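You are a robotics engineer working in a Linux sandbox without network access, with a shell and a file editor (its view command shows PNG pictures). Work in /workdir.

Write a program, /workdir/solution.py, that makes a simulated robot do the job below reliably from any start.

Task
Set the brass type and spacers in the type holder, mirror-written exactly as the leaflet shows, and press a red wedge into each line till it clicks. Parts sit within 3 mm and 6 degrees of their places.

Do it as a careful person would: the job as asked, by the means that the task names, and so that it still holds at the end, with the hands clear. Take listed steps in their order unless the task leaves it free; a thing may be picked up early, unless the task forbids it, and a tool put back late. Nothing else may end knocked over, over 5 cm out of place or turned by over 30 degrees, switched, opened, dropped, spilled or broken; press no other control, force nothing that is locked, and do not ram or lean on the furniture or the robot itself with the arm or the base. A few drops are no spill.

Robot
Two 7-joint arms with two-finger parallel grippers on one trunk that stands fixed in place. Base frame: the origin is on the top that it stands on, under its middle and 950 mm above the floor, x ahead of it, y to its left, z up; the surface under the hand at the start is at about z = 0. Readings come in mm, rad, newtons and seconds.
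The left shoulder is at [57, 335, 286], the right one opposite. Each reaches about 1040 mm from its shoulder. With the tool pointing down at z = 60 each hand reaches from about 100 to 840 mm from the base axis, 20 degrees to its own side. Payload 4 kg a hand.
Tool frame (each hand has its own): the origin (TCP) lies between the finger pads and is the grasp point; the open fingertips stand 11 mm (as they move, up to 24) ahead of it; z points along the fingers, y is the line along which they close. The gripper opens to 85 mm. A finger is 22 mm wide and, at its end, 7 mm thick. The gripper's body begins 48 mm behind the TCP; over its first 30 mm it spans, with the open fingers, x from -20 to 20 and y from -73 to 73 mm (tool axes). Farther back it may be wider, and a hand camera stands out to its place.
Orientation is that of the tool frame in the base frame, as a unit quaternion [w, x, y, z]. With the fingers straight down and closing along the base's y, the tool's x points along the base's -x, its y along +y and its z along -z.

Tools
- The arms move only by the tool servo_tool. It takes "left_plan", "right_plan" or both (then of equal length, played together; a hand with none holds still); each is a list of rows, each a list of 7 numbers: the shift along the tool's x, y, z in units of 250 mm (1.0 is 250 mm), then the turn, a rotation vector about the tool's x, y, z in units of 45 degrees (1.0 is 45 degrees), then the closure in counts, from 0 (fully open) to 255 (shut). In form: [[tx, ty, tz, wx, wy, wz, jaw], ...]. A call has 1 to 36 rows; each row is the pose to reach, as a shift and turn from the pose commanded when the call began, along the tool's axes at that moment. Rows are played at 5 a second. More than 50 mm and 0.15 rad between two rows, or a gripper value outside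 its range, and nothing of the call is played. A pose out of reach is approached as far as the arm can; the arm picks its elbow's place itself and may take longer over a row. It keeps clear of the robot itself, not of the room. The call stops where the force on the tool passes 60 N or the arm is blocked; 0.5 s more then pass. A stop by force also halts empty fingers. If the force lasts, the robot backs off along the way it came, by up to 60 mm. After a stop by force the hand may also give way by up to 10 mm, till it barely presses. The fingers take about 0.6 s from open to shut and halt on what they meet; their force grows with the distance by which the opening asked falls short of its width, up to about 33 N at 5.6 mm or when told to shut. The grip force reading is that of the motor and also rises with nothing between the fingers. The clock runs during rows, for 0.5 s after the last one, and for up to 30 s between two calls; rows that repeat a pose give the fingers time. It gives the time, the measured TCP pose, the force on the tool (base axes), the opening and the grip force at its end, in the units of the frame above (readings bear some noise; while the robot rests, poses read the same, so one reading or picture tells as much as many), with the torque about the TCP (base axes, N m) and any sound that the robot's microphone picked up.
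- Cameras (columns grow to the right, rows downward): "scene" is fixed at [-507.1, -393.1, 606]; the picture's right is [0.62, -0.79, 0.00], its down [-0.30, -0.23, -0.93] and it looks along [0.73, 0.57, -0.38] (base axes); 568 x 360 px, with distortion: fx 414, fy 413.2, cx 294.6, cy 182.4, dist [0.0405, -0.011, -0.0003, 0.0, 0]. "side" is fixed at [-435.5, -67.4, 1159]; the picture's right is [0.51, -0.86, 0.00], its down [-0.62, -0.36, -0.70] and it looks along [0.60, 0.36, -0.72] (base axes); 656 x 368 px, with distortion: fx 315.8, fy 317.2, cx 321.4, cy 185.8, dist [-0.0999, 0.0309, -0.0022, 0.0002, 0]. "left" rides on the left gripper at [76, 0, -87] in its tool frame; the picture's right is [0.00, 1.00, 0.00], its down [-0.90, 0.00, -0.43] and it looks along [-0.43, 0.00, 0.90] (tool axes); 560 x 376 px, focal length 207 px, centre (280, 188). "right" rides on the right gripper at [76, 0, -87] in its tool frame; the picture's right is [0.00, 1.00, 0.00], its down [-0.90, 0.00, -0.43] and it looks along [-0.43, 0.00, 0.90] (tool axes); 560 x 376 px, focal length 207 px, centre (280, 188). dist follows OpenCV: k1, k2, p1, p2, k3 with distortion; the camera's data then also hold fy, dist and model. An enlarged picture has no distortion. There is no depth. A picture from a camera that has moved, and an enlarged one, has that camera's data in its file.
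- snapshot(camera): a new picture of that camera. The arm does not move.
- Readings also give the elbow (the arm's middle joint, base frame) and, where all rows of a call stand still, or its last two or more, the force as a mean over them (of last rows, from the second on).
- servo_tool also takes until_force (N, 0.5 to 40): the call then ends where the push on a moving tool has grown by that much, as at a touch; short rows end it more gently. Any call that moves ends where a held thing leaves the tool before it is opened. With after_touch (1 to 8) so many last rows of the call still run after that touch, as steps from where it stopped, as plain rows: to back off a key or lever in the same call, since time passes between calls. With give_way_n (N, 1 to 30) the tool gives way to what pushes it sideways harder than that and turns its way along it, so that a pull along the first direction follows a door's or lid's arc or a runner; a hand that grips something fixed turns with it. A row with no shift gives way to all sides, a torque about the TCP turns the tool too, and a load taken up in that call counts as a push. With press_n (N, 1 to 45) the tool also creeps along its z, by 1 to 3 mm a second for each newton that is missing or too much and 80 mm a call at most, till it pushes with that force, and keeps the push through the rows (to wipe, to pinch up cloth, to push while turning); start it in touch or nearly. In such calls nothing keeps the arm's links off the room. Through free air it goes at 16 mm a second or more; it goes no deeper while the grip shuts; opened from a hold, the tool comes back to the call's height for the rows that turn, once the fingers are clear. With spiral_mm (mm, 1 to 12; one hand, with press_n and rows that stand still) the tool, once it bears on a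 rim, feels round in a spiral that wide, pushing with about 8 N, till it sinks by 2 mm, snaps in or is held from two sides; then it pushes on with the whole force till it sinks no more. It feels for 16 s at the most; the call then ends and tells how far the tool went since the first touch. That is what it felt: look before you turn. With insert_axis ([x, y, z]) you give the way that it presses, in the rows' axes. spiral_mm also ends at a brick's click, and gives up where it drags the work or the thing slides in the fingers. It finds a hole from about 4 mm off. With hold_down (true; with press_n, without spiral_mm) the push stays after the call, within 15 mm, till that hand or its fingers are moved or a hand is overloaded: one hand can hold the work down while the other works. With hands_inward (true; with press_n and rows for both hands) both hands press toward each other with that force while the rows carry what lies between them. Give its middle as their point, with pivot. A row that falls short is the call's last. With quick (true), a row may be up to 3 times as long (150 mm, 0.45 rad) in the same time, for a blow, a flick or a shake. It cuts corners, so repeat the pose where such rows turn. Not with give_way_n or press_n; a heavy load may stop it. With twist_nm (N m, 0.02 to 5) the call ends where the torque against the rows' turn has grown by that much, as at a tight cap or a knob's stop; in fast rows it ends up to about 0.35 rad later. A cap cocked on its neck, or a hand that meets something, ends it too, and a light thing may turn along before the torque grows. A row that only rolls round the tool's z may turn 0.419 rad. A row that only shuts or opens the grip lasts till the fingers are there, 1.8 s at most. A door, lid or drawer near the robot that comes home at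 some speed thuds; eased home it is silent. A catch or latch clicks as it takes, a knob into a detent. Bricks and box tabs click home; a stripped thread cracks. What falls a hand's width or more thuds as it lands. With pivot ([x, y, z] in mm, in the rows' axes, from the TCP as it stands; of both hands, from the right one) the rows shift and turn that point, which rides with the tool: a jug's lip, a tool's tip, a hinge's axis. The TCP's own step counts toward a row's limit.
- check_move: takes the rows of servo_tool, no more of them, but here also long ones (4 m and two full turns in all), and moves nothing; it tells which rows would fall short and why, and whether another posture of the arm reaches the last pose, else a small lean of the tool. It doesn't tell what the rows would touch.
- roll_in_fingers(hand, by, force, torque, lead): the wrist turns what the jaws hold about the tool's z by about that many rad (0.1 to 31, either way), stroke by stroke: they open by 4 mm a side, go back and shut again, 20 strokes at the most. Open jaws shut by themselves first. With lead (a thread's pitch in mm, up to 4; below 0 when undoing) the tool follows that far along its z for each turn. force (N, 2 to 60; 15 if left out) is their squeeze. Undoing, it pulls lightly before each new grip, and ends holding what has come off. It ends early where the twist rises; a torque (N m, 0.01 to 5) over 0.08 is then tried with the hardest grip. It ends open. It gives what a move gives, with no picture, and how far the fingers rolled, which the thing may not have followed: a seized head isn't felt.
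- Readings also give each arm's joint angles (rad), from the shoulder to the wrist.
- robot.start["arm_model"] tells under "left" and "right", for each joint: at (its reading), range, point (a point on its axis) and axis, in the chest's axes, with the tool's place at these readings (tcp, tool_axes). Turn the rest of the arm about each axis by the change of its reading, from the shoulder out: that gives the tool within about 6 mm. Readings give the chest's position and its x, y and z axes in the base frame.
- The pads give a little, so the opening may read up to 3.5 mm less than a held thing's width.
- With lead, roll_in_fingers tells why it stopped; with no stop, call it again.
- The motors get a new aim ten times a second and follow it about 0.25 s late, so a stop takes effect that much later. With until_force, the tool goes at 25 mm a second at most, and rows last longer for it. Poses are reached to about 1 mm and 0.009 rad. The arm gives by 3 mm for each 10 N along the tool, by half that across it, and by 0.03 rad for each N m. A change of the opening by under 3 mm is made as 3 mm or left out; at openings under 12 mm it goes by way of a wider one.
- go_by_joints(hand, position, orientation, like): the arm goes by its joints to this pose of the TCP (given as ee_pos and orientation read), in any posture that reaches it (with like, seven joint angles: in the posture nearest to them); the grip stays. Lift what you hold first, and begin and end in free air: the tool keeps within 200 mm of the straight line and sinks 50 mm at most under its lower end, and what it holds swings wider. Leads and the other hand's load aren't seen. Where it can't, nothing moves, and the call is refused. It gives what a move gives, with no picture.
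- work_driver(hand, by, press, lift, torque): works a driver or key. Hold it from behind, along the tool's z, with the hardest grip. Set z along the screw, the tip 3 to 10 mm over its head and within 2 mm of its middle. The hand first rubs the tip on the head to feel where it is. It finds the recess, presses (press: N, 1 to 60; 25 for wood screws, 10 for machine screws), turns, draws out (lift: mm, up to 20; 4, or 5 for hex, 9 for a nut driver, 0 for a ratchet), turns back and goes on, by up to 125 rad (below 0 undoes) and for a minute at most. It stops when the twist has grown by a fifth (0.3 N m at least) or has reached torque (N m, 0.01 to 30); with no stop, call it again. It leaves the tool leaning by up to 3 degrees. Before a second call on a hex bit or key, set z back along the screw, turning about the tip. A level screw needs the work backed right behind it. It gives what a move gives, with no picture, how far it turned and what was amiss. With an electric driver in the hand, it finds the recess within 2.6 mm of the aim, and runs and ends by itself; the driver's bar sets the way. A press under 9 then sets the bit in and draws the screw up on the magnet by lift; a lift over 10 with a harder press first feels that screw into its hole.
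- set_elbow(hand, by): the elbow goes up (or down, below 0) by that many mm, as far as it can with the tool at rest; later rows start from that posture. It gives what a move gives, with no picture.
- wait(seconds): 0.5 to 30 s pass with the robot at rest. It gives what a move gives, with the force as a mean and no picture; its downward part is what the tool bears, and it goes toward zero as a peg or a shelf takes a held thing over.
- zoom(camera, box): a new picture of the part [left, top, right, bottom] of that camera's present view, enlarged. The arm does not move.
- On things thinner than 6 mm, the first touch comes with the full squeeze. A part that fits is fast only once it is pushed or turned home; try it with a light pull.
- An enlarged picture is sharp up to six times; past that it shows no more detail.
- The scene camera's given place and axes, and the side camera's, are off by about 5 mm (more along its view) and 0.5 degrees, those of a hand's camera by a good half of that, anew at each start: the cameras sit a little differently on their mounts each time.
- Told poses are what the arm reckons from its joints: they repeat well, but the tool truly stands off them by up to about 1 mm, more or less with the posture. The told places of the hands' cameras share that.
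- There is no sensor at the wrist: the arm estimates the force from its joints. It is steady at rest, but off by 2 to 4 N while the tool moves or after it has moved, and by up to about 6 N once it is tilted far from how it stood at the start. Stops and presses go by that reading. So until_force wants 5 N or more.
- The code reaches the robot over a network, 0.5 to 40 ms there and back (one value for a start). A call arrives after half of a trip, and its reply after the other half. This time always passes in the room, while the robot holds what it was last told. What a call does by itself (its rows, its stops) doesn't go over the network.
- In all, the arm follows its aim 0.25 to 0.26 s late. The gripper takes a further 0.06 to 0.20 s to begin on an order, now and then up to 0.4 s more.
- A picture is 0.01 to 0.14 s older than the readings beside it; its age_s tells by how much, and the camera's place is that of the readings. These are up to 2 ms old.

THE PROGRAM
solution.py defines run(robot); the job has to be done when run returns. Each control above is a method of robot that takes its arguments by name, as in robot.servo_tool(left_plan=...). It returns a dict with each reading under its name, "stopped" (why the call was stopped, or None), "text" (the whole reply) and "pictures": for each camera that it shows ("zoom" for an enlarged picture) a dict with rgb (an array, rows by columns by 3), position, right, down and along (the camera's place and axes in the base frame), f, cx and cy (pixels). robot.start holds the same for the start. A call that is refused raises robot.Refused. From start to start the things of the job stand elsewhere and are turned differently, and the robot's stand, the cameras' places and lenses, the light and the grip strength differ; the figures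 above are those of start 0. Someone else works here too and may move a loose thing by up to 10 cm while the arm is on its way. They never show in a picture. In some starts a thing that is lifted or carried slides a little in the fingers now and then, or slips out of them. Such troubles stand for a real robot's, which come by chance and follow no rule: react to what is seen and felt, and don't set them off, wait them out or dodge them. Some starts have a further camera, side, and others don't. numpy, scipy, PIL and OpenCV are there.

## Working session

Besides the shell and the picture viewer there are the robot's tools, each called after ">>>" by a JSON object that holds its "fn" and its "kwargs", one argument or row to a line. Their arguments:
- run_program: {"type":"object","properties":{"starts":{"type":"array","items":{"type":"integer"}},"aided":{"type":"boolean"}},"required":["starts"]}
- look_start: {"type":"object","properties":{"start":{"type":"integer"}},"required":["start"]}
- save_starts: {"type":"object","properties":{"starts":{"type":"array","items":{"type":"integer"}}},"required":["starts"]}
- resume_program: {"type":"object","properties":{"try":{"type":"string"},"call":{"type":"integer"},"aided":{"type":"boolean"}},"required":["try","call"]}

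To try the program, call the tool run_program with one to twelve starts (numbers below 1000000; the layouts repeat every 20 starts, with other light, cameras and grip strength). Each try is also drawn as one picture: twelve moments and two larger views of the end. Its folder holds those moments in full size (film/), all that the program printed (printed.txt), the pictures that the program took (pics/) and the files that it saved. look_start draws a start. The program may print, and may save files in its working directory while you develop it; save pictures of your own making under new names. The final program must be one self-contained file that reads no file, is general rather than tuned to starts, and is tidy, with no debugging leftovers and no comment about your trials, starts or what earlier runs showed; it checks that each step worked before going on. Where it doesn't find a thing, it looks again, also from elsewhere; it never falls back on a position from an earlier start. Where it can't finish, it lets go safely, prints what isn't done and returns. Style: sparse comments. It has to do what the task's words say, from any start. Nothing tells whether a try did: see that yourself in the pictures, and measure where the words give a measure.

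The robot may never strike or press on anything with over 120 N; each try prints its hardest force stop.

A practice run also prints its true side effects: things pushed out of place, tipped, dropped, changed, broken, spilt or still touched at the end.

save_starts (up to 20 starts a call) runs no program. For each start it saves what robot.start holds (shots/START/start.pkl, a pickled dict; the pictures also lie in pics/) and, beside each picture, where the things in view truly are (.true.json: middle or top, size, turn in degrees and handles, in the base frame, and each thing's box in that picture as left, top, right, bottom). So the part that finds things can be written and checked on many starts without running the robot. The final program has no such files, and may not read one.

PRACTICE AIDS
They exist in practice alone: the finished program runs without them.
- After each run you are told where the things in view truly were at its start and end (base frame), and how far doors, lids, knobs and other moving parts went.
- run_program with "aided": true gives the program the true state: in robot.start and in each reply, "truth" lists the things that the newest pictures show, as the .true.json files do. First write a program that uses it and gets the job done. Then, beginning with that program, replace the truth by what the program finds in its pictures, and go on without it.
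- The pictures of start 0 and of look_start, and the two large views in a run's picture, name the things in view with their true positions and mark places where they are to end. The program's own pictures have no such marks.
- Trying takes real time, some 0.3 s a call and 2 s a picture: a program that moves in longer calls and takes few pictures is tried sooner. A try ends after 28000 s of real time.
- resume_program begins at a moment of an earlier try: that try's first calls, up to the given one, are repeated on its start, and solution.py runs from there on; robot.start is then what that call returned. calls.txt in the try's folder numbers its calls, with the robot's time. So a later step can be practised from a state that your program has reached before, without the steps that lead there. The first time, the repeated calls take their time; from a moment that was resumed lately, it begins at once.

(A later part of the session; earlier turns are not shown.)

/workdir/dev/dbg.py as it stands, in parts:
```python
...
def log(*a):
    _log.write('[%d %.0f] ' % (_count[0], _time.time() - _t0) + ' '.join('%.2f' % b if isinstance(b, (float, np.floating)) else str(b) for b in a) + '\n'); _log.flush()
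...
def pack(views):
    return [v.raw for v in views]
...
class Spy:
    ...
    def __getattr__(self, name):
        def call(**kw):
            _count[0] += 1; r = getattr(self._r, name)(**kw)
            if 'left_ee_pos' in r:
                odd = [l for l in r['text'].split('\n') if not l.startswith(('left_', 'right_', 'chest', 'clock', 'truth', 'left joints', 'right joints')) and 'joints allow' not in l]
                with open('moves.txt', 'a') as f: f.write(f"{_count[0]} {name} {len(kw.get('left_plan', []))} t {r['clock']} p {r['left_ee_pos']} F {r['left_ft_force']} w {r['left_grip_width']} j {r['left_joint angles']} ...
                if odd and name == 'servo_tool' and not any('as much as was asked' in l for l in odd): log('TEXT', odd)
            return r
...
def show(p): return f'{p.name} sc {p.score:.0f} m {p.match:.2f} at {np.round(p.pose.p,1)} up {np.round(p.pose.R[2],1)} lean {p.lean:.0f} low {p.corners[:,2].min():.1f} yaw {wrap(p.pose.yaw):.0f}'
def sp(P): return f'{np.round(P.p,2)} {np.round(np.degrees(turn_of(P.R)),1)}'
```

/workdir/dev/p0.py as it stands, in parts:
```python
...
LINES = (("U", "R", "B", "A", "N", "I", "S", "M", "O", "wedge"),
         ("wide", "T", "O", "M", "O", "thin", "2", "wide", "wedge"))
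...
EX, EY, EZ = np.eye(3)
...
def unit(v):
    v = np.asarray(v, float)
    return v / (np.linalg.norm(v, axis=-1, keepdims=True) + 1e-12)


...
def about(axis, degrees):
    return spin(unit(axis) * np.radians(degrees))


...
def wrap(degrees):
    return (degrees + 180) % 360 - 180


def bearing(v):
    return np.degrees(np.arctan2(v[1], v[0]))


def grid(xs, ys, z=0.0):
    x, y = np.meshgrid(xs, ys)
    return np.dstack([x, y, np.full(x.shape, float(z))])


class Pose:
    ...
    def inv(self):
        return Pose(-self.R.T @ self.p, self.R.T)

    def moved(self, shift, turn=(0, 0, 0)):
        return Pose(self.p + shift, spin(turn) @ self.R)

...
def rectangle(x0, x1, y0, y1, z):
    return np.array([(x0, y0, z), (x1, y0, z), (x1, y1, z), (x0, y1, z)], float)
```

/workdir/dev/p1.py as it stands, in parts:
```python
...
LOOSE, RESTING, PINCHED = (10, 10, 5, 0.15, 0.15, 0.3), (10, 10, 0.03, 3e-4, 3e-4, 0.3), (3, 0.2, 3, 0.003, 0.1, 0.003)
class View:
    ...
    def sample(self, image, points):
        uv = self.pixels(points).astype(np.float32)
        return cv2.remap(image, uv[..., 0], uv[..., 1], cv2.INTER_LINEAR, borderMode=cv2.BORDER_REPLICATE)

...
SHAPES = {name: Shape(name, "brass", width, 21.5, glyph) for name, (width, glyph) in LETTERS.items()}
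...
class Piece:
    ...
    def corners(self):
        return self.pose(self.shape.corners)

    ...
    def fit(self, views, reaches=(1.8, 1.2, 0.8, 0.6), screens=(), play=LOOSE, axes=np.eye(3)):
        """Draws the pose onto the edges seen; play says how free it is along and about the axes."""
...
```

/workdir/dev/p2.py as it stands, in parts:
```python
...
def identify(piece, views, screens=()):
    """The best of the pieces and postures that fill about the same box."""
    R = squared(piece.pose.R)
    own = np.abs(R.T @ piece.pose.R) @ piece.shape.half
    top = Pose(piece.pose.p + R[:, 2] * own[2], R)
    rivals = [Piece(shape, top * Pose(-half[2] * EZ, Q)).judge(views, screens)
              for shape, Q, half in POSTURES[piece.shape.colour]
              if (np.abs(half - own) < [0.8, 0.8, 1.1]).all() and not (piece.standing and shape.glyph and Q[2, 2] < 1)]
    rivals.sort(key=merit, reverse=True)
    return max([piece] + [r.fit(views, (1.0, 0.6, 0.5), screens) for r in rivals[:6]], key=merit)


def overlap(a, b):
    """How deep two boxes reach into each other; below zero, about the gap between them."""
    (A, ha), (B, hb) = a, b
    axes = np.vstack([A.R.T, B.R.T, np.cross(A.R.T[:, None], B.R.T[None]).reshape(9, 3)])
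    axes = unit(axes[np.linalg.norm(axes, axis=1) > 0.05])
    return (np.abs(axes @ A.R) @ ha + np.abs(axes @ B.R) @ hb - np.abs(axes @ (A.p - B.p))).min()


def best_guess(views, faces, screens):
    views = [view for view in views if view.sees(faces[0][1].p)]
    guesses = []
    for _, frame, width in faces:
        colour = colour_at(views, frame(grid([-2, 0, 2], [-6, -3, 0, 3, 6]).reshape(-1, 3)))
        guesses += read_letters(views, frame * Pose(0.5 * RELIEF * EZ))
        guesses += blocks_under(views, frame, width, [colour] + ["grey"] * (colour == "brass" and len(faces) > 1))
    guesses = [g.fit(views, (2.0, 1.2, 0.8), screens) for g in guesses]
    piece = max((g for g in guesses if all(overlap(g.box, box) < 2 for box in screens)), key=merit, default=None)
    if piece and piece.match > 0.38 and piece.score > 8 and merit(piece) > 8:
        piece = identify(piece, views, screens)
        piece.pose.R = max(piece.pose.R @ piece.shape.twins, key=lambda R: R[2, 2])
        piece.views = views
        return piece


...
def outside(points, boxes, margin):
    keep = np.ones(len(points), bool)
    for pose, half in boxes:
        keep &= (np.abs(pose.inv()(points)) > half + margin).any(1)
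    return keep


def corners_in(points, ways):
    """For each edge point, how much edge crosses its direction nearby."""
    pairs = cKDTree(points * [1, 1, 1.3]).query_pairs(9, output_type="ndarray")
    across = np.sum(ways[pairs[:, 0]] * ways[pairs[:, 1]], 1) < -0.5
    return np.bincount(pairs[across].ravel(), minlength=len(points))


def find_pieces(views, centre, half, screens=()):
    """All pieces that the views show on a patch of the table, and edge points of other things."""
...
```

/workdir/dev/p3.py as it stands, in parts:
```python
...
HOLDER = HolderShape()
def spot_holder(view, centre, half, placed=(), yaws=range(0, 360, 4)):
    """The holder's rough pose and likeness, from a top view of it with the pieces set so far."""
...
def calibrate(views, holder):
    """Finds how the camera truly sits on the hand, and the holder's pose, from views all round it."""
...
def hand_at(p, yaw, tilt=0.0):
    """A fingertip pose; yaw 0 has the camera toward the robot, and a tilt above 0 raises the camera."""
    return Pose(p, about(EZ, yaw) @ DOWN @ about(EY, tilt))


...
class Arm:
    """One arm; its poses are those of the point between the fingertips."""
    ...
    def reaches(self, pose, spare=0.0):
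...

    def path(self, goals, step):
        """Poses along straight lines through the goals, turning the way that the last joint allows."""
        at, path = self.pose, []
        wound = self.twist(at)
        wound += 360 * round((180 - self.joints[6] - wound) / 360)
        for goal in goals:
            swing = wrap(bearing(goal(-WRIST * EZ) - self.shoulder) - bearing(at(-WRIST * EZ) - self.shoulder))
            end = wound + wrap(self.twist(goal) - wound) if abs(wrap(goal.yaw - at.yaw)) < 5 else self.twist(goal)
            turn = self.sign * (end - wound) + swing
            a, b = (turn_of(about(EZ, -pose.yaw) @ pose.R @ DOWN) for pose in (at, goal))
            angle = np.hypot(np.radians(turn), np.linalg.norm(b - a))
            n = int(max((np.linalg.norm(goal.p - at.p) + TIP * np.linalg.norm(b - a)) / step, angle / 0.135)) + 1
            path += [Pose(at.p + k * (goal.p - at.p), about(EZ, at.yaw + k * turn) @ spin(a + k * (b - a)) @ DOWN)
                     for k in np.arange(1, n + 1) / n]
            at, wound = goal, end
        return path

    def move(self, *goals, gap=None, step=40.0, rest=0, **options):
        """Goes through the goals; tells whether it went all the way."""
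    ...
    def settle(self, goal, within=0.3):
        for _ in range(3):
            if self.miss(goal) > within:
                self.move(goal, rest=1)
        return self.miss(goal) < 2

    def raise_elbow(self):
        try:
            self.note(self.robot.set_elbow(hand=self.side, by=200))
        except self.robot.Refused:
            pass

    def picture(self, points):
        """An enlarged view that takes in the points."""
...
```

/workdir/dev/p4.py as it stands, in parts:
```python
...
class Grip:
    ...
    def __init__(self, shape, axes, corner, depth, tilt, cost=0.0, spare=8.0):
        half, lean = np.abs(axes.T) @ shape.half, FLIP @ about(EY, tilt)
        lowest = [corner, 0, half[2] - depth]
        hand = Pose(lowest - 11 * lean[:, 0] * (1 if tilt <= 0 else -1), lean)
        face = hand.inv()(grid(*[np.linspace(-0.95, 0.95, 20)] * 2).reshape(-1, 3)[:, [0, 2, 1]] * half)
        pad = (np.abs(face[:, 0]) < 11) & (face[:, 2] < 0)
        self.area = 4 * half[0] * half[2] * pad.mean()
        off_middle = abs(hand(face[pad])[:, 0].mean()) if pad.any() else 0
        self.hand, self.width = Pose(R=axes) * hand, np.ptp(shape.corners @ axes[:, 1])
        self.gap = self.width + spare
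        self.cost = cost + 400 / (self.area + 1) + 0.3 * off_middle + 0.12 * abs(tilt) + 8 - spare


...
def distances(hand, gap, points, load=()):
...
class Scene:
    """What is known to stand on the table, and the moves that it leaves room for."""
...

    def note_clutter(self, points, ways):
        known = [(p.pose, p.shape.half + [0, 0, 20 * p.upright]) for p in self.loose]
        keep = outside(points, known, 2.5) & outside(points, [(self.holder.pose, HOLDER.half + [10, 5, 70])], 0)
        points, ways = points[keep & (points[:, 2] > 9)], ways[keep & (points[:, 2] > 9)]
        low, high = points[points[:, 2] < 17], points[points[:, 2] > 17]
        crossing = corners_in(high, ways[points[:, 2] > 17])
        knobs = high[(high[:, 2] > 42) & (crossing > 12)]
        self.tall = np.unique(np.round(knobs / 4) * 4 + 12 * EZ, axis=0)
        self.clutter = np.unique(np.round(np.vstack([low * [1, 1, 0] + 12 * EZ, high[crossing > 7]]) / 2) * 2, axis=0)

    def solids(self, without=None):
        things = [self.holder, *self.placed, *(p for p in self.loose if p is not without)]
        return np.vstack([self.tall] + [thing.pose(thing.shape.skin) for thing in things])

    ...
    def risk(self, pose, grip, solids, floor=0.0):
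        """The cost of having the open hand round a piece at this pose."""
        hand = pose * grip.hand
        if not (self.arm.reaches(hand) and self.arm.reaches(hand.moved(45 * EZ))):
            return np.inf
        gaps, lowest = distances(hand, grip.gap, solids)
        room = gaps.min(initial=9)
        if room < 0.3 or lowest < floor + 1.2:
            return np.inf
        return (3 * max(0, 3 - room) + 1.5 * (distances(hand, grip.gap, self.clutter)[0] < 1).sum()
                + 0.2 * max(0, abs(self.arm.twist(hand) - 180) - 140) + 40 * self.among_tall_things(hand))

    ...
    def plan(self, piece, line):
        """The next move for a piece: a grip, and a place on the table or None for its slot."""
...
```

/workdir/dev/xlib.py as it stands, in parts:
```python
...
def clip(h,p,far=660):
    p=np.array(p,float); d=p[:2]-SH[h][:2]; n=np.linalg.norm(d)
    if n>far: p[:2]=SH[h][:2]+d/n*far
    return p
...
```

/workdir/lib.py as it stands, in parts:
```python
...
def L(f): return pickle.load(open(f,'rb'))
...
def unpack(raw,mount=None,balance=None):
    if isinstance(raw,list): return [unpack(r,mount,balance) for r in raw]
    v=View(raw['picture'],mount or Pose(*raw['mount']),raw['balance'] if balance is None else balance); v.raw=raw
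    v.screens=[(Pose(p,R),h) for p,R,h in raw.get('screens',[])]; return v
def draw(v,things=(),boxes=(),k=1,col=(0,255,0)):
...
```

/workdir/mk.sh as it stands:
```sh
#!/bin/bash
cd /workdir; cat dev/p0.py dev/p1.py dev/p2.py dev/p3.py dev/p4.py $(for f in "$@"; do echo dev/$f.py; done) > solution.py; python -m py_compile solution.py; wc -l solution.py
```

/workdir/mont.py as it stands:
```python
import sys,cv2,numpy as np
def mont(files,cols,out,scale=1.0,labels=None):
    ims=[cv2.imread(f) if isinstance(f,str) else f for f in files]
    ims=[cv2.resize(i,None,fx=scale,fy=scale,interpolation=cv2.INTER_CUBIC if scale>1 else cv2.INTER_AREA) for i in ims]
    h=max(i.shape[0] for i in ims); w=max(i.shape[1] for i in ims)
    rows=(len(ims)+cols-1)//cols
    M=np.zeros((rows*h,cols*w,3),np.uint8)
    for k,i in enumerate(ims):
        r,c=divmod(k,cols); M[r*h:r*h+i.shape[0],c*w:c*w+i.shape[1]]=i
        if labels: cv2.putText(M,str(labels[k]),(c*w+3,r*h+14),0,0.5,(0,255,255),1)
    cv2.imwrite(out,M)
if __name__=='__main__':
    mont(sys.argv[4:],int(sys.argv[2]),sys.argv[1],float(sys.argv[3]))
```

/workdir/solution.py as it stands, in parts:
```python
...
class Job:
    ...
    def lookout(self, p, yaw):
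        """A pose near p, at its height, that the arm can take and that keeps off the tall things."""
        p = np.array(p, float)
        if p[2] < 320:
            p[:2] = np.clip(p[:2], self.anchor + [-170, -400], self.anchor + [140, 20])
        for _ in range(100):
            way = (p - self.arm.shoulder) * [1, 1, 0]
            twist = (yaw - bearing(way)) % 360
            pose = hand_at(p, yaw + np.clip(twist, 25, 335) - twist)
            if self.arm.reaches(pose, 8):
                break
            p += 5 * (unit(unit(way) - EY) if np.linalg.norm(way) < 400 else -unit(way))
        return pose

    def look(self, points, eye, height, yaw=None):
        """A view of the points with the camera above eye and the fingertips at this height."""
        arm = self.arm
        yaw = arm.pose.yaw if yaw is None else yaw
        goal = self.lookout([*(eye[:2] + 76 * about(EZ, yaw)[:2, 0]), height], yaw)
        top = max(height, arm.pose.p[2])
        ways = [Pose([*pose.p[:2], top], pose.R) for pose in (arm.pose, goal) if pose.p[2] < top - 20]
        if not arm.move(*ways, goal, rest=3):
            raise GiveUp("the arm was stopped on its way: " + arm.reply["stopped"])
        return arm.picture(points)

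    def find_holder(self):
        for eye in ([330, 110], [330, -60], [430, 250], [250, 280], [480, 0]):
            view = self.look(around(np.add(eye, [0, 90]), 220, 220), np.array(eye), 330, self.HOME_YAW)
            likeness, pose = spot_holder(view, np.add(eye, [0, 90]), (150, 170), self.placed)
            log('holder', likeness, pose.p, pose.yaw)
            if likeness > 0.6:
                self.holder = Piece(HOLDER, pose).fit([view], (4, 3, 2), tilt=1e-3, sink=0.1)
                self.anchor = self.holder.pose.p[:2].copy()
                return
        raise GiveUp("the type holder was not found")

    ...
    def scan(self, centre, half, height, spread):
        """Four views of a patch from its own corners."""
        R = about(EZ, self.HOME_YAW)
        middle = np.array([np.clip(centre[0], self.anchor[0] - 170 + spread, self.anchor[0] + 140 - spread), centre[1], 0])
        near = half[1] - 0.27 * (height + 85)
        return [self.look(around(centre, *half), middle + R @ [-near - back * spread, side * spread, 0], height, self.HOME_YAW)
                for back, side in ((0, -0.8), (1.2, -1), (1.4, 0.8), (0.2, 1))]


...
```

```bash
cd /workdir && python - <<'E'
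s=open('dev/p4.py').read()
i=s.index('    def note_clutter'); j=s.index('    def solids')
s=s[:i]+'''    def note_clutter(self, points, ways):
        """Keeps the edge points of the tray, the stamps and whatever else is no known piece."""
        keep = outside(points, [p.box for p in self.loose], 2.5) & (points[:, 2] > 9)
        keep &= outside(points, [(self.holder.pose, HOLDER.half + [10, 5, 70])], 0)
        low, raised = points[keep & (points[:, 2] < 17)], keep & (points[:, 2] > 17)
        high = points[raised][corners_in(points[raised], ways[raised]) > 3]
        high = high[outside(high, [(p.pose, p.shape.half + 7) for p in self.loose], 3)]
        high = high[cKDTree(high).query_ball_point(high, 16, return_length=True) > 25]
        self.tall = np.unique(np.round(high[high[:, 2] > 42] / 4) * 4 + 12 * EZ, axis=0)
        self.clutter = np.unique(np.round(np.vstack([low * [1, 1, 0] + 12 * EZ, high]) / 2) * 2, axis=0)

'''+s[j:]
s=s.replace("self.cost = cost + 400 / (self.area + 1) + 0.3 * off_middle","self.cost = cost + 400 / (min(self.area, 170) + 1) + 0.03 * depth + 0.3 * off_middle")
s=s.replace("return (3 * max(0, 3 - room) + 1.5","return (3 * max(0, 3 - room) + max(0, floor + 4 - lowest) + 1.5")
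open('dev/p4.py','w').write(s)
E
cat > dev/p5.py <<'E'


# ---------------------------------------------------------------- the job

class GiveUp(Exception):
    pass


def around(centre, x, y, heights=(0, 30)):
    return np.vstack([rectangle(-x, x, -y, y, z) for z in heights]) + [centre[0], centre[1], 0]


def cube(centre, half):
    return around(centre, half, half, (centre[2] - half / 2, centre[2] + half / 2))


class Job:
    HOME_YAW, LOOK_HEIGHT, SURVEY_HEIGHT = 90.0, 105.0, 165.0
    TILES = (-70, -165), (-70, -325), (115, -325), (115, -165), (115, -5)

    def __init__(self, robot):
        self.robot, self.arm = robot, Arm(robot, "left")
        self.scene, self.held = Scene(self.arm), None

    # Getting about

    def clear_the_way(self):
        other = Arm(self.robot, "right")
        for arm in (other, self.arm):
            arm.move(Pose([*arm.pose.p[:2], max(arm.pose.p[2], 340)], arm.pose.R))
        other.move(hand_at([250, -470, 400], -130))

    def travel(self, goal, gap=None, rest=2):
        """Goes to the goal at the lowest height that clears everything on the way."""
        arm, scene = self.arm, self.scene
        load = [(Pose(self.held.pose.p), np.abs(self.held.pose.R) @ self.held.shape.half)] if self.held else []
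        things = np.vstack([scene.solids(), scene.clutter]) if scene.holder else np.zeros((0, 3))
        width = max(arm.gap, gap or 0)
        for height in np.arange(max(arm.pose.p[2], goal.p[2], 45), 999, 10):
            ways = [Pose([*pose.p[:2], height], pose.R) for pose in (arm.pose, goal)]
            checks = (distances(pose, width, things, load) for pose in arm.path(ways, 15, ways[0]))
            if all(min(gaps.min(initial=99), lowest - 20) > 8 for gaps, lowest in checks):
                break
        if height > arm.pose.p[2] + 3 and gap is not None:
            arm.move(ways[0])
        ways = [way for way, end in zip(ways, (arm.pose, goal)) if height > end.p[2] + 3 for _ in range(2)]
        done = arm.move(*ways, goal, gap=gap, rest=rest)
        if not done and not self.held:
            raise GiveUp("the arm was stopped on its way: " + arm.reply["stopped"])
        return done

    def lookout(self, p, yaw):
        """A pose near p, at its height, that the arm can take and that keeps off the tall things."""
        p, anchor = np.array(p, float), self.scene.anchor
        if p[2] < 320:
            p[:2] = np.clip(p[:2], anchor + [-170, -400], anchor + [140, 20])
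        for _ in range(100):
            way = (p - self.arm.shoulder) * [1, 1, 0]
            twist = (yaw - bearing(way)) % 360
            pose = hand_at(p, yaw + np.clip(twist, 25, 335) - twist)
            if self.arm.reaches(pose, 8):
                break
            p += 5 * (unit(unit(way) - EY) if np.linalg.norm(way) < 400 else -unit(way))
        return pose

    def look(self, points, eye, height, yaw=HOME_YAW):
        """A view of the points with the camera above eye and the fingertips at this height."""
        goal = self.lookout([*(eye[:2] + 76 * about(EZ, yaw)[:2, 0]), height], yaw)
        self.travel(goal, gap=None if self.held else 85)
        return self.arm.picture(points)

    # Finding things

    def find_holder(self):
        scene = self.scene
        for eye in ([330, 110], [330, -60], [430, 250], [250, 280], [480, 0]):
            view = self.look(around(np.add(eye, [0, 90]), 220, 220), np.array(eye), 330)
            likeness, pose = spot_holder(view, np.add(eye, [0, 90]), (150, 170), [*scene.lines[0], *scene.lines[1]])
            log('holder', likeness, pose.p, pose.yaw)
            if likeness > 0.6:
                scene.holder = Piece(HOLDER, pose).fit([view], (4, 3, 2), play=RESTING)
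                scene.anchor = pose.p[:2] if scene.anchor is None else scene.anchor
                return
        raise GiveUp("the type holder was not found")

    def calibrate_camera(self):
        self.arm.raise_elbow()
        holder, views = self.scene.holder, []
        for yaw, height, side in ((30, 200, 50), (120, 200, -50), (210, 200, 50), (290, 200, -40),
                                  (270, 90, 0), (180, 90, 0), (90, 90, 0), (20, 90, 0)):
            eye = holder.pose.p - 25 * EY + about(EZ, yaw) @ [-55, side, 0]
            views.append(self.look(holder.pose(rectangle(-100, 100, -48, 48, HOLDER.TOP)), eye, height, yaw))
        self.arm.mount = calibrate(views, holder)
        rib = holder.pose(grid(np.arange(-70, 70, 2), np.arange(-8, 9), HOLDER.TOP))
        self.arm.balance = 125 / np.mean([view.sample(view.rgb, rib) for view in views[:4]], (0, 1, 2))
        log('mount', sp(self.arm.mount), 'holder', sp(holder.pose), 'match', holder.match, 'bal', self.arm.balance)

    def scan(self, centre, half, height, spread):
        """Four views of a patch from its own corners."""
        R, x = about(EZ, self.HOME_YAW), self.scene.anchor[0]
        middle = np.array([np.clip(centre[0], x - 170 + spread, x + 140 - spread), centre[1], 0])
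        near = half[1] - 0.27 * (height + 85)
        return [self.look(around(centre, *half), middle + R @ [-near - back * spread, side * spread, 0], height)
                for back, side in ((0, -0.8), (1.2, -1), (1.4, 0.8), (0.2, 1))]

    def survey(self):
        scene = self.scene
        views = [view for tile in self.TILES for view in self.scan(scene.anchor + tile, (112, 90), self.SURVEY_HEIGHT, 70)]
        keep('survey', dict(views=pack(views), anchor=scene.anchor, holder=(scene.holder.pose.p, scene.holder.pose.R)))
        scene.loose, cloud = find_pieces(views, scene.anchor + [20, -165], (200, 250), scene.fixed_boxes)
        scene.note_clutter(*cloud)
        for piece in scene.loose:
            piece.sure = piece.standing and piece.score > 70
            log('  found', show(piece))

    def examine(self, spot):
        """Looks closely at a spot and notes afresh what lies there."""
        scene = self.scene
        here = lambda piece: np.linalg.norm(piece.pose.p[:2] - spot[:2]) < 13
        views = self.scan(spot, (34, 28), self.LOOK_HEIGHT, 65)
        scene.loose = [piece for piece in scene.loose if not here(piece)]
        screens = scene.fixed_boxes + [piece.box for piece in scene.loose if piece.sure]
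        for piece in find_pieces(views, spot[:2], (30, 30), screens)[0]:
            if piece.shape.glyph and abs(piece.pose.R[2, 2]) < 0.72:
                facing = unit(piece.pose.R[:, 2] * [1, 1, 0])
                piece.views.append(self.look(cube(piece.pose.p, 25), piece.pose.p + 160 * facing, 90, bearing(-facing)))
                piece = identify(piece.fit(piece.views, (1.0, 0.6), screens), piece.views, screens)
            piece.sure = here(piece)
            log('  examined', show(piece))
            if piece.sure or all(overlap(piece.box, other.box) < 2 for other in scene.loose):
                scene.loose = [other for other in scene.loose if overlap(piece.box, other.box) < 2] + [piece]
        keep('near%04d' % _count[0], dict(views=pack(views), spot=spot))

    def find(self, name):
        scene, surveys = self.scene, 0
        for _ in range(25):
            named = sorted((p for p in scene.loose if p.name == name), key=lambda p: (not p.sure, not p.upright, -p.score))
            unsure = [p for p in scene.loose if not p.sure and (p.shape.colour == "red") == (name == "wedge")]
            if named and named[0].sure:
                return named[0]
            if named or unsure:
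                self.examine((named + unsure)[0].pose.p)
            elif surveys < 1:
                surveys += 1
                self.survey()
            else:
                break
        raise GiveUp(f"no {name} was found")

    # Handling pieces

    def pick(self, piece, grip):
        arm, scene = self.arm, self.scene
        hand = piece.pose * grip.hand
        up = unit(EZ - hand.R[2, 1] * hand.R[:, 1])
        clear = (piece.corners @ up).max() - hand.p @ up + 11 * abs(hand.R[:, 0] @ up)
        self.travel(hand.moved((clear + 14) * up), gap=grip.gap)
        view = arm.picture(cube(piece.pose.p, 22))
        others = [other.box for other in (scene.holder, *scene.loose) if other is not piece]
        seen = Piece(piece.shape, piece.pose).fit([view], (3, 2, 1.2, 0.8, 0.6), others, RESTING)
        log('hover', show(seen), 'shift', seen.pose.p - piece.pose.p, wrap(seen.pose.yaw - piece.pose.yaw))
        if seen.match < 0.4:
            piece.sure = False
            return False
        hand = seen.pose * grip.hand
        arm.move(hand.moved((clear + 3) * up))
        arm.move(hand, until_force=8)
        miss = hand.inv()(arm.pose.p)
        log('down', miss, arm.force, arm.reply['stopped'])
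        if np.linalg.norm(miss) < 3:
            arm.move(gap=0)
            log('closed', arm.gap, grip.width, hand.inv()(arm.pose.p), arm.force)
        gripped = -4 < arm.gap - grip.width < 1.5
        if gripped:
            self.held = Piece(piece.shape, (grip.hand * Pose(miss * [1, 0, 1])).inv())
            scene.loose.remove(piece)
        else:
            piece.sure = False
        arm.move(gap=None if gripped else grip.gap) if not gripped else None
        arm.move(arm.pose.moved((clear + 14) * up))
        log('lifted', arm.gap, arm.reply['stopped'])
        return gripped

    def check_hold(self, points=()):
        """A view of the held piece, which also tells where it sits in the fingers now."""
        arm = self.arm
        seen = Piece(self.held.shape, arm.pose * self.held.pose)
        view = arm.picture(np.vstack([cube(seen.pose.p, 20), *points]))
        seen.fit([view], (3, 2, 1.2, 0.8, 0.6), play=PINCHED, axes=arm.pose.R)
        log('hold', seen.match, sp(self.held.pose.inv() * arm.pose.inv() * seen.pose), 'gap', arm.gap)
        if seen.match > 0.4:
            self.held.pose = arm.pose.inv() * seen.pose
        view.screens.append(seen.box)
        return view

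    def release(self, rise):
        arm = self.arm
        piece, self.held = Piece(self.held.shape, arm.pose * self.held.pose), None
        arm.move(gap=np.ptp(piece.corners @ arm.pose.R[:, 1]) + 7)
        arm.move(arm.pose.moved(rise * EZ), rest=1)
        return piece

    def put_down(self, goal):
        arm = self.arm
        self.travel(goal.moved(14 * EZ) * self.held.pose.inv())
        self.check_hold()
        hand = goal * self.held.pose.inv()
        arm.move(hand.moved(4 * EZ))
        arm.move(hand.moved(-0.2 * EZ), until_force=6)
        log('put', arm.pose.p - hand.p, arm.force, arm.reply['stopped'])
        piece = self.release(30)
        view = arm.picture(cube(piece.pose.p, 22))
        piece.pose = goal
        piece.fit([view], (3, 2, 1.2, 0.8, 0.6), play=RESTING)
        piece.sure = piece.match > 0.5
        log('staged', show(piece), 'shift', piece.pose.p - goal.p)
        self.scene.loose.append(piece)

    def find_channel(self, view):
        holder = self.scene.holder
        before = holder.pose
        holder.fit([view], (3, 2, 1.2, 0.8, 0.6), [piece.box for piece in self.scene.placed], RESTING)
        log('channel', holder.match, sp(before.inv() * holder.pose))

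    def insert(self, line):
        arm, scene, shape = self.arm, self.scene, self.held.shape
        slot = scene.slot(shape, line)
        back = 0 if shape.name == "wedge" else 4
        hand = lambda x, y, z: scene.holder.pose * slot.moved([x, y, z]) * self.held.pose.inv()
        nearby = lambda: [scene.holder.pose(around([slot.p[0], slot.p[1] / 3], 45, 40, [HOLDER.TOP]))]
        self.travel(hand(-back, 0, 30))
        self.find_channel(self.check_hold(nearby()))
        arm.move(hand(-back, 0, 10), rest=1)
        self.find_channel(self.check_hold(nearby()))
        log('before settle', hand(-back, 0, 10).inv()(arm.pose.p))
        arm.settle(hand(-back, 0, 10), 0.2)
        log('settled', sp(hand(-back, 0, 10).inv() * arm.pose), arm.force)
        arm.move(hand(-back, 0, 0.4), until_force=6, step=3)
        log('lowered', sp(hand(-back, 0, 0).inv() * arm.pose), arm.force, arm.reply['stopped'])
        if back:
            arm.move(hand(0.4, 0, 0.3), step=3)
            log('slid', sp(hand(0, 0, 0).inv() * arm.pose), arm.force, arm.reply['stopped'])
        piece = self.release(28)
        view = arm.picture(nearby()[0])
        view.screens.append(piece.box)
        self.find_channel(view)
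        view.screens.pop()
        piece.pose = scene.holder.pose * slot
        piece.fit([view], (2, 1.2, 0.8, 0.6), scene.fixed_boxes, RESTING)
        log('SET', shape.name, piece.match, sp(slot.inv() * scene.holder.pose.inv() * piece.pose))
        scene.lines[line].append(Piece(shape, Pose([(scene.holder.pose.inv() * piece.pose).p[0], *slot.p[1:]])))
        return True

    def set_piece(self, name, line):
        for _ in range(10):
            piece = self.find(name)
            piece.pose, grip, goal = self.scene.plan(piece, line)
            if grip is None:
                raise GiveUp(f"the {name} lies where the fingers can't take it")
            if self.pick(piece, grip):
                if goal:
                    self.put_down(goal)
                elif self.insert(line):
                    return
        raise GiveUp(f"the {name} could not be set")
E
python - <<'E'
s=open('/workdir/dev/p3.py').read()
s=s.replace('''    def path(self, goals, step):''','''    def path(self, goals, step, start=None):''').replace('''        at, path = self.pose, []
        wound''','''        at, path = start or self.pose, []
        wound''')
open('/workdir/dev/p3.py','w').write(s)
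s=open('/workdir/dev/p2.py').read()
s=s.replace('''    return max([piece] + [r.fit(views, (1.0, 0.6, 0.5), screens) for r in rivals[:6]], key=merit)
''','''    best = max([piece] + [r.fit(views, (1.0, 0.6, 0.5), screens) for r in rivals[:6]], key=merit)
    best.pose.R, best.views = max(best.pose.R @ best.shape.twins, key=lambda R: R[2, 2]), views
    return best
''').replace('''        piece = identify(piece, views, screens)
        piece.pose.R = max(piece.pose.R @ piece.shape.twins, key=lambda R: R[2, 2])
        piece.views = views
        return piece
''','''        return identify(piece, views, screens)
''')
open('/workdir/dev/p2.py','w').write(s)
E
cat >> dev/dbg.py <<'E'
def save_state(job, tag):
    S = job.scene; f = lambda p: (p.name, p.pose.p, p.pose.R, p.score, p.match, p.sure)
    keep('state_%s_%04d' % (tag, _count[0]), dict(call=_count[0], mount=(job.arm.mount.p, job.arm.mount.R), balance=job.arm.balance, jaw=job.arm.jaw, anchor=S.anchor,
         holder=(S.holder.pose.p, S.holder.pose.R), loose=[f(p) for p in S.loose], lines=[[f(p) for p in l] for l in S.lines], clutter=S.clutter, tall=S.tall,
         lens={k: job.arm.lens[k] for k in ('rgb', 'f', 'cx', 'cy')}))
def load_state(job, d):
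    def g(t):
        p = Piece(SHAPES[t[0]], Pose(t[1], t[2])); p.score, p.match, p.sure = t[3:]; return p
    S = job.scene; _count[0] = d['call']; job.arm.mount = Pose(*d['mount']); job.arm.balance = d['balance']; job.arm.jaw = d['jaw']; S.anchor = d['anchor']
    S.holder = Piece(HOLDER, Pose(*d['holder'])); S.loose = [g(t) for t in d['loose']]; S.lines = tuple([g(t) for t in l] for l in d['lines']); S.clutter, S.tall = d['clutter'], d['tall']
E
cat > dev/e5.py <<'E'
def run(robot):
    if 'truth' in robot.start: keep('truth',robot.start['truth'])
    job=Job(Spy(robot))
    try:
        job.clear_the_way(); job.find_holder(); job.calibrate_camera(); job.survey(); save_state(job,'start')
        for n in LINES[0][:4]:
            log('=====',n); job.set_piece(n,0); save_state(job,n)
    except Exception: log(_tb.format_exc())
E
sed -i 's#dev/p4.py#dev/p4.py dev/p5.py#' mk.sh; ./mk.sh dbg e5
```

```text
1274 solution.py
```

>>> {"fn": "run_program", "kwargs": {
  "starts": [19,3],
  "aided": true
}}

```text
start 19: the program ran to its end; ended at 176 s after 135 calls; force stops 0; side effects: none; picture: runs/008_start19/film.png
truly, at the start (base frame, mm): type holder middle [300.0, 96.0, 13.0], turned -90.0 degrees; brass letter u middle [310.0, -112.0, 21.0], turned 18.0 degrees; brass letter r middle [365.0, -227.0, 21.0], turned -45.0 degrees; brass letter b middle [382.0, -20.0, 12.0], turned -40.0 degrees; brass letter a middle [408.0, -71.0, 21.0], turned -92.0 degrees; brass letter n middle [360.0, -110.0, 21.0], turned -92.0 degrees; brass letter i middle [404.0, -191.0, 21.0], turned -92.0 degrees; brass letter s middle [314.0, -68.0, 21.0], turned -92.0 degrees; brass letter m middle [299.0, -222.0, 21.0], turned -10.0 degrees;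 brass letter o middle [359.0, -150.0, 21.0], turned -92.0 degrees; wide spacer middle [267.0, -267.0, 19.0], turned 79.0 degrees; brass letter t middle [309.0, -27.0, 12.0], turned -85.0 degrees; brass letter o middle [357.0, -190.0, 21.0], turned -92.0 degrees; brass letter m middle [361.0, -70.0, 21.0], turned -92.0 degrees; brass letter o middle [216.0, -166.0, 12.0], turned -77.0 degrees; thin spacer middle [273.0, -118.0, 19.0], turned 73.0 degrees
truly, at the end (base frame, mm): type holder middle [300.0, 96.0, 13.0], turned -90.0 degrees; brass letter u middle [323.0, 23.0, 28.0], turned -90.0 degrees; brass letter r middle [324.0, 40.0, 28.0], turned -90.0 degrees; brass letter b middle [324.0, 57.0, 28.0], turned -90.0 degrees; brass letter a middle [323.0, 75.0, 28.0], turned -90.0 degrees; brass letter n middle [360.0, -110.0, 21.0], turned -92.0 degrees; brass letter i middle [404.0, -191.0, 21.0], turned -92.0 degrees; brass letter s middle [314.0, -68.0, 21.0], turned -92.0 degrees; brass letter m middle [299.0, -222.0, 21.0], turned -10.0 degrees; brass letter o middle [359.0, -150.0, 21.0], turned -92.0 degrees; wide spacer middle [267.0, -267.0, 19.0], turned 79.0 degrees; brass letter t middle [309.0, -27.0, 12.0], turned -85.0 degrees; brass letter o middle [357.0, -190.0, 21.0], turned -92.0 degrees; brass letter m middle [361.0, -70.0, 21.0], turned -92.0 degrees; brass letter o middle [216.0, -166.0, 12.0], turned -77.0 degrees; thin spacer middle [273.0, -118.0, 19.0], turned 73.0 degrees

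start 3: the program ran to its end; ended at 172 s after 135 calls; force stops 0; side effects: none; picture: runs/008_start3/film.png
truly, at the start (base frame, mm): type holder middle [358.0, 243.0, 13.0], turned -92.0 degrees; brass letter u middle [417.0, 87.0, 21.0], turned 12.0 degrees; brass letter r middle [400.0, -84.0, 21.0], turned -72.0 degrees; brass letter b middle [461.0, 40.0, 21.0], turned -93.0 degrees; brass letter a middle [463.0, 79.0, 21.0], turned -93.0 degrees; brass letter n middle [328.0, 43.0, 21.0], turned -165.0 degrees; brass letter i middle [456.0, -40.0, 21.0], turned -93.0 degrees; brass letter s middle [314.0, 7.0, 21.0], turned 62.0 degrees; brass letter m middle [451.0, -120.0, 21.0], turned -93.0 degrees; brass letter o middle [411.0, 2.0, 21.0], turned -93.0 degrees; wide spacer middle [357.0, -115.0, 19.0], turned -93.0 degrees; brass letter t middle [357.0, 2.0, 21.0], turned 89.0 degrees; brass letter o middle [409.0, -38.0, 21.0], turned -93.0 degrees; brass letter m middle [266.0, 94.0, 12.0], turned -93.0 degrees; brass letter o middle [360.0, 130.0, 11.0], turned -159.0 degrees; thin spacer middle [360.0, -75.0, 19.0], turned -93.0 degrees
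truly, at the end (base frame, mm): type holder middle [358.0, 243.0, 13.0], turned -92.0 degrees; brass letter u middle [379.0, 170.0, 28.0], turned -92.0 degrees; brass letter r middle [380.0, 186.0, 28.0], turned -92.0 degrees; brass letter b middle [381.0, 203.0, 28.0], turned -92.0 degrees; brass letter a middle [381.0, 221.0, 28.0], turned -92.0 degrees; brass letter n middle [328.0, 43.0, 21.0], turned -165.0 degrees; brass letter i middle [456.0, -40.0, 21.0], turned -93.0 degrees; brass letter s middle [314.0, 7.0, 21.0], turned 62.0 degrees; brass letter m middle [451.0, -120.0, 21.0], turned -93.0 degrees; brass letter o middle [411.0, 2.0, 21.0], turned -93.0 degrees; wide spacer middle [357.0, -115.0, 19.0], turned -93.0 degrees; brass letter t middle [357.0, 2.0, 21.0], turned 89.0 degrees; brass letter o middle [409.0, -38.0, 21.0], turned -93.0 degrees; brass letter m middle [266.0, 94.0, 12.0], turned -93.0 degrees; brass letter o middle [360.0, 130.0, 11.0], turned -159.0 degrees; thin spacer middle [360.0, -75.0, 19.0], turned -93.0 degrees
```

```bash
cd /workdir; grep -v "found" runs/008_start19/log.txt | cut -c1-170 | head -70; grep -E "SET|lowered|slid|settled" runs/008_start3/log.txt | cut -c1-150
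```

```text
[1 2] TEXT ['head pan, tilt: [-0.166, 1.201]']
[2 3] TEXT ['head pan, tilt: [-0.166, 1.201]']
[3 10] TEXT ['head pan, tilt: [-0.166, 1.201]']
[4 16] TEXT ['head pan, tilt: [-0.166, 1.201]']
[5 18] holder 0.86 [300.  94.   0.] -92.00
[7 26] TEXT ['head pan, tilt: [-0.166, 1.201]']
[9 32] TEXT ['head pan, tilt: [-0.166, 1.201]']
[11 38] TEXT ['head pan, tilt: [-0.166, 1.201]']
[13 44] TEXT ['head pan, tilt: [-0.166, 1.201]']
[15 48] TEXT ['head pan, tilt: [-0.166, 1.201]']
[17 53] TEXT ['head pan, tilt: [-0.166, 1.201]']
[19 58] TEXT ['head pan, tilt: [-0.166, 1.201]']
[21 63] TEXT ['head pan, tilt: [-0.166, 1.201]']
[22 64] mount [-1.71 -0.28  4.01] [-0.2  0.4  0. ] holder [300.02  95.91   0.  ] [ -0.    0.  -90.4] match 0.88 bal [0.66 0.68 0.7 ]
[23 66] TEXT ['head pan, tilt: [-0.166, 1.201]']
[24 70] TEXT ['head pan, tilt: [-0.166, 1.201]']
[26 72] TEXT ['head pan, tilt: [-0.166, 1.201]']
[28 76] TEXT ['head pan, tilt: [-0.166, 1.201]']
[30 78] TEXT ['head pan, tilt: [-0.166, 1.201]']
[32 82] TEXT ['head pan, tilt: [-0.166, 1.201]']
[34 85] TEXT ['head pan, tilt: [-0.166, 1.201]']
[36 88] TEXT ['head pan, tilt: [-0.166, 1.201]']
[38 91] TEXT ['head pan, tilt: [-0.166, 1.201]']
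[40 95] TEXT ['head pan, tilt: [-0.166, 1.201]']
[42 97] TEXT ['head pan, tilt: [-0.166, 1.201]']
[44 100] TEXT ['head pan, tilt: [-0.166, 1.201]']
[46 103] TEXT ['head pan, tilt: [-0.166, 1.201]']
[48 106] TEXT ['head pan, tilt: [-0.166, 1.201]']
[50 110] TEXT ['head pan, tilt: [-0.166, 1.201]']
[52 113] TEXT ['head pan, tilt: [-0.166, 1.201]']
[54 116] TEXT ['head pan, tilt: [-0.166, 1.201]']
[56 119] TEXT ['head pan, tilt: [-0.166, 1.201]']
[58 122] TEXT ['head pan, tilt: [-0.166, 1.201]']
[60 125] TEXT ['head pan, tilt: [-0.166, 1.201]']
[62 128] TEXT ['head pan, tilt: [-0.166, 1.201]']
[63 169] ===== U
[63 169] plan U 3.07 ('[-4.08  0.    1.25] [180.   0.   0.]', 149, np.float64(29.0)) None
[64 225] TEXT ['head pan, tilt: [-0.166, 1.201]']
[65 226] hover U sc 162 m 0.75 at [ 310.2 -111.7   20.1] up [-0. -0.  1.] lean 0 low 9.2 yaw 18 shift [-0.18  0.48 -0.  ] -0.09
[66 228] TEXT ['head pan, tilt: [-0.166, 1.201]']
[67 229] TEXT ['head pan, tilt: [-0.166, 1.201]']
[67 229] down [-0.05 -0.66  0.55] [-1.2 -0.4  1.3] None
[68 233] TEXT ['head pan, tilt: [-0.166, 1.201]']
[68 233] closed 20.90 21.00 [-0.03 -0.75 -0.35] [-1.1  0.7  1.6]
[69 234] TEXT ['head pan, tilt: [-0.166, 1.201]']
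[69 234] lifted 20.90 None
[70 244] TEXT ['head pan, tilt: [-0.166, 1.201]']
[71 245] hold 0.82 [-1.27  0.06 -1.59] [0.  0.4 0. ] gap 20.90
[71 245] channel 0.82 [-0.54 -0.19  0.  ] [-0.  -0.   0.1]
[72 247] TEXT ['head pan, tilt: [-0.166, 1.201]']
[73 247] hold 0.79 [ 0.18  0.19 -0.09] [ 0.  -0.2  0. ] gap 20.90
[73 247] channel 0.75 [-0.11  0.1   0.  ] [-0. -0.  0.]
[73 247] before settle [ 0.61  1.   -0.18]
[74 249] TEXT ['head pan, tilt: [-0.166, 1.201]']
[75 251] TEXT ['head pan, tilt: [-0.166, 1.201]']
[76 253] TEXT ['head pan, tilt: [-0.166, 1.201]']
[76 253] settled [-0.33 -0.8  -0.39] [-0.   0.2 -0. ] [-0.2 -0.5  0.2]
[77 256] TEXT ['head pan, tilt: [-0.166, 1.201]']
[77 256] lowered [0.27 0.09 0.32] [-0.  -0.3 -0. ] [-0.1 -1.   1.5] None
[78 259] TEXT ['head pan, tilt: [-0.166, 1.201]']
[78 259] slid [-0.63 -0.19 -0.59] [-0.1 -0.1  0.3] [-1.2  3.4  1.2] None
[79 261] TEXT ['head pan, tilt: [-0.166, 1.201]']
[80 263] TEXT ['head pan, tilt: [-0.166, 1.201]']
[81 263] channel 0.79 [0.31 0.33 0.  ] [-0.  -0.  -0.1]
[81 263] SET U 0.64 [ 0.35  0.14 -0.  ] [ 0.  -0.   0.5]
[81 263] ===== R
[81 263] plan R 3.31 ('[-3.6   0.    1.25] [180.   0.   0.]', 158, np.float64(29.0)) None
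[82 267] TEXT ['head pan, tilt: [-0.166, 1.201]']
[83 268] hover R sc 174 m 0.78 at [ 364.9 -225.7   19.3] up [0. 0. 1.] lean 1 low 8.4 yaw -45 shift [-0.26  0.7  -0.  ] -0.43
[84 269] TEXT ['head pan, tilt: [-0.166, 1.201]']
[76 254] settled [-0.34  0.28 -0.29] [-0.  -0.   0.1] [ 2.1 -0.8 -2.4]
[77 257] lowered [0.85 0.14 0.13] [-0.  -0.   0.1] [ 1.4 -0.2 -1.2] None
[78 259] slid [-0.48 -0.28 -0.5 ] [0.3 0.1 0.1] [ 1.2  0.8 -2.7] None
[81 263] SET U 0.62 [ 0.1  -0.25 -0.  ] [-0.  -0.   0.4]
[94 292] settled [ 0.12 -0.67  0.18] [-0.3 -0.1 -0.5] [ 0.5 -1.9  1.2]
[95 295] lowered [0.15 0.41 0.18] [-0.3 -0.1  0.1] [ 0.9  0.2 -2.4] None
[96 298] slid [ 0.02 -0.05 -0.82] [ 0.5 -0.2  0.1] [-0.9 -0.5 -0.9] None
[99 302] SET R 0.84 [-0.2  -0.12 -0.  ] [ 0.   0.  -0.5]
[112 329] settled [ 1.06 -0.   -0.41] [ 0.4  0.  -0.1] [-1.4 -0.1 -1.9]
[113 332] lowered [-0.67  0.41  0.06] [ 0.  -0.   0.4] [-0.7 -1.3 -0.1] None
[114 335] slid [-0.64  0.25 -0.34] [ 0.1 -0.4 -0.1] [-0.9  2.2 -2.3] None
[117 339] SET B 0.84 [ 0.06 -0.18 -0.  ] [-0.  -0.   0.2]
[130 368] settled [ 0.49 -0.58  0.48] [0.1 0.3 0.1] [-0.4 -1.4 -1.9]
[131 371] lowered [-0.27  0.37 -1.04] [0.  0.2 0.1] [-0.9  0.4 -0.9] None
[132 373] slid [-1.19 -0.17 -0.06] [ 0.1 -0.7 -0.4] [ 1.   3.5 -1.2] None
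[135 378] SET A 0.81 [ 0.07  0.15 -0.  ] [ 0.   0.  -0.2]
```

```bash
cd /workdir && sed -i "s/'chest', 'clock'/'chest', 'head pan', 'clock'/" dev/dbg.py; for d in runs/008*; do grep -E "mount|hold |hover|closed" $d/log.txt | cut -c1-140; done; python - <<'E'
from lib import *
d='runs/008_start19'
V=[unpack(L(f)) for f in sorted(glob.glob(d+'/view*.pkl'))[-4:]]
mont([draw(v,k=1.2) for v in V],2,'v/a.png')
E
```

```text
[22 64] mount [-1.71 -0.28  4.01] [-0.2  0.4  0. ] holder [300.02  95.91   0.  ] [ -0.    0.  -90.4] match 0.88 bal [0.66 0.68 0.7 ]
[65 226] hover U sc 162 m 0.75 at [ 310.2 -111.7   20.1] up [-0. -0.  1.] lean 0 low 9.2 yaw 18 shift [-0.18  0.48 -0.  ] -0.09
[68 233] closed 20.90 21.00 [-0.03 -0.75 -0.35] [-1.1  0.7  1.6]
[71 245] hold 0.82 [-1.27  0.06 -1.59] [0.  0.4 0. ] gap 20.90
[73 247] hold 0.79 [ 0.18  0.19 -0.09] [ 0.  -0.2  0. ] gap 20.90
[83 268] hover R sc 174 m 0.78 at [ 364.9 -225.7   19.3] up [0. 0. 1.] lean 1 low 8.4 yaw -45 shift [-0.26  0.7  -0.  ] -0.43
[86 274] closed 20.90 21.00 [-0.33 -0.14  0.58] [-0.1  1.3  1. ]
[89 281] hold 0.85 [0.31 0.22 0.11] [-0.   0.4  0. ] gap 20.90
[91 284] hold 0.70 [ 0.89 -0.06  0.77] [ 0.  -0.9 -0. ] gap 20.90
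[101 304] hover B sc 178 m 0.80 at [382.1 -18.6  10.6] up [0. 0. 1.] lean 0 low -0.3 yaw -40 shift [-0.19  0.73 -0.  ] -0.25
[104 310] closed 20.90 21.00 [ 1.16 -0.14 -0.61] [-0.2  1.7  2.1]
[107 320] hold 0.83 [-1.33  0.24 -0.52] [-0.   1.3 -0. ] gap 20.90
[109 323] hold 0.72 [ 0.2  -0.13  0.25] [ 0.   0.5 -0. ] gap 20.90
[119 344] hover A sc 171 m 0.80 at [408.9 -70.5  19.9] up [-0.  0.  1.] lean 0 low 9.1 yaw -92 shift [0.19 0.32 0.  ] -0.06
[122 349] closed 20.90 21.00 [-0.12  0.38  0.13] [1.8 0.  0.5]
[125 358] hold 0.80 [-0.34  0.02 -1.13] [-0.   0.9 -0. ] gap 20.90
[127 360] hold 0.72 [-0.03 -0.12 -0.07] [ 0.  -0.2 -0. ] gap 20.90
[22 63] mount [2.   0.01 0.45] [-0.2 -0.  -0. ] holder [357.66 242.5    0.  ] [ -0.    0.1 -91.8] match 0.88 bal [0.79 0.84 0.89]
[65 230] hover U sc 154 m 0.71 at [417.4  86.9  20.2] up [0. 0. 1.] lean 0 low 9.3 yaw 12 shift [ 0.18 -0.37 -0.  ] -0.21
[68 235] closed 20.70 21.00 [ 0.16 -0.2  -0.13] [ 1.9 -2.6 -1.1]
[71 247] hold 0.82 [-0.46 -0.12 -0.52] [-0.   1.2 -0. ] gap 20.70
[73 249] hold 0.82 [ 0.2   0.05 -0.27] [-0.  -0.1 -0. ] gap 20.70
[83 268] hover R sc 173 m 0.79 at [400.1 -84.6  20.1] up [-0.  0.  1.] lean 0 low 9.3 yaw -72 shift [-0.13 -0.42 -0.  ] 0.04
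[86 272] closed 20.70 21.00 [ 0.18  0.64 -0.49] [ 1.8 -1.7 -0.5]
[89 282] hold 0.85 [-1.9  -0.27 -2.08] [0.  0.5 0. ] gap 20.70
[91 285] hold 0.76 [0.68 0.01 0.94] [-0. -2. -0.] gap 20.70
[101 307] hover B sc 165 m 0.76 at [460.7  39.3  19.9] up [0. 0. 1.] lean 1 low 9.0 yaw -94 shift [-0.41 -0.22 -0.  ] -0.44
[104 313] closed 20.70 21.00 [ 0.25 -0.77  0.12] [ 0.6 -0.1  1. ]
[107 320] hold 0.81 [-0.18 -0.15 -0.39] [-0.   0.7 -0. ] gap 20.70
[109 322] hold 0.71 [ 0.09 -0.12  0.32] [-0.   0.3 -0. ] gap 20.70
[119 343] hover A sc 164 m 0.76 at [463.2  79.4  19.9] up [-0.  0.  1.] lean 1 low 8.9 yaw -94 shift [-0.15 -0.18  0.  ] -0.68
[122 349] closed 20.70 21.00 [-0.19  0.27 -0.46] [-0.2 -1.2  0.3]
[125 359] hold 0.76 [-0.5  -0.35 -0.6 ] [ 0.   0.3 -0. ] gap 20.70
[127 362] hold 0.65 [-0.18  0.23 -0.04] [-0.   1.5  0. ] gap 20.70
```

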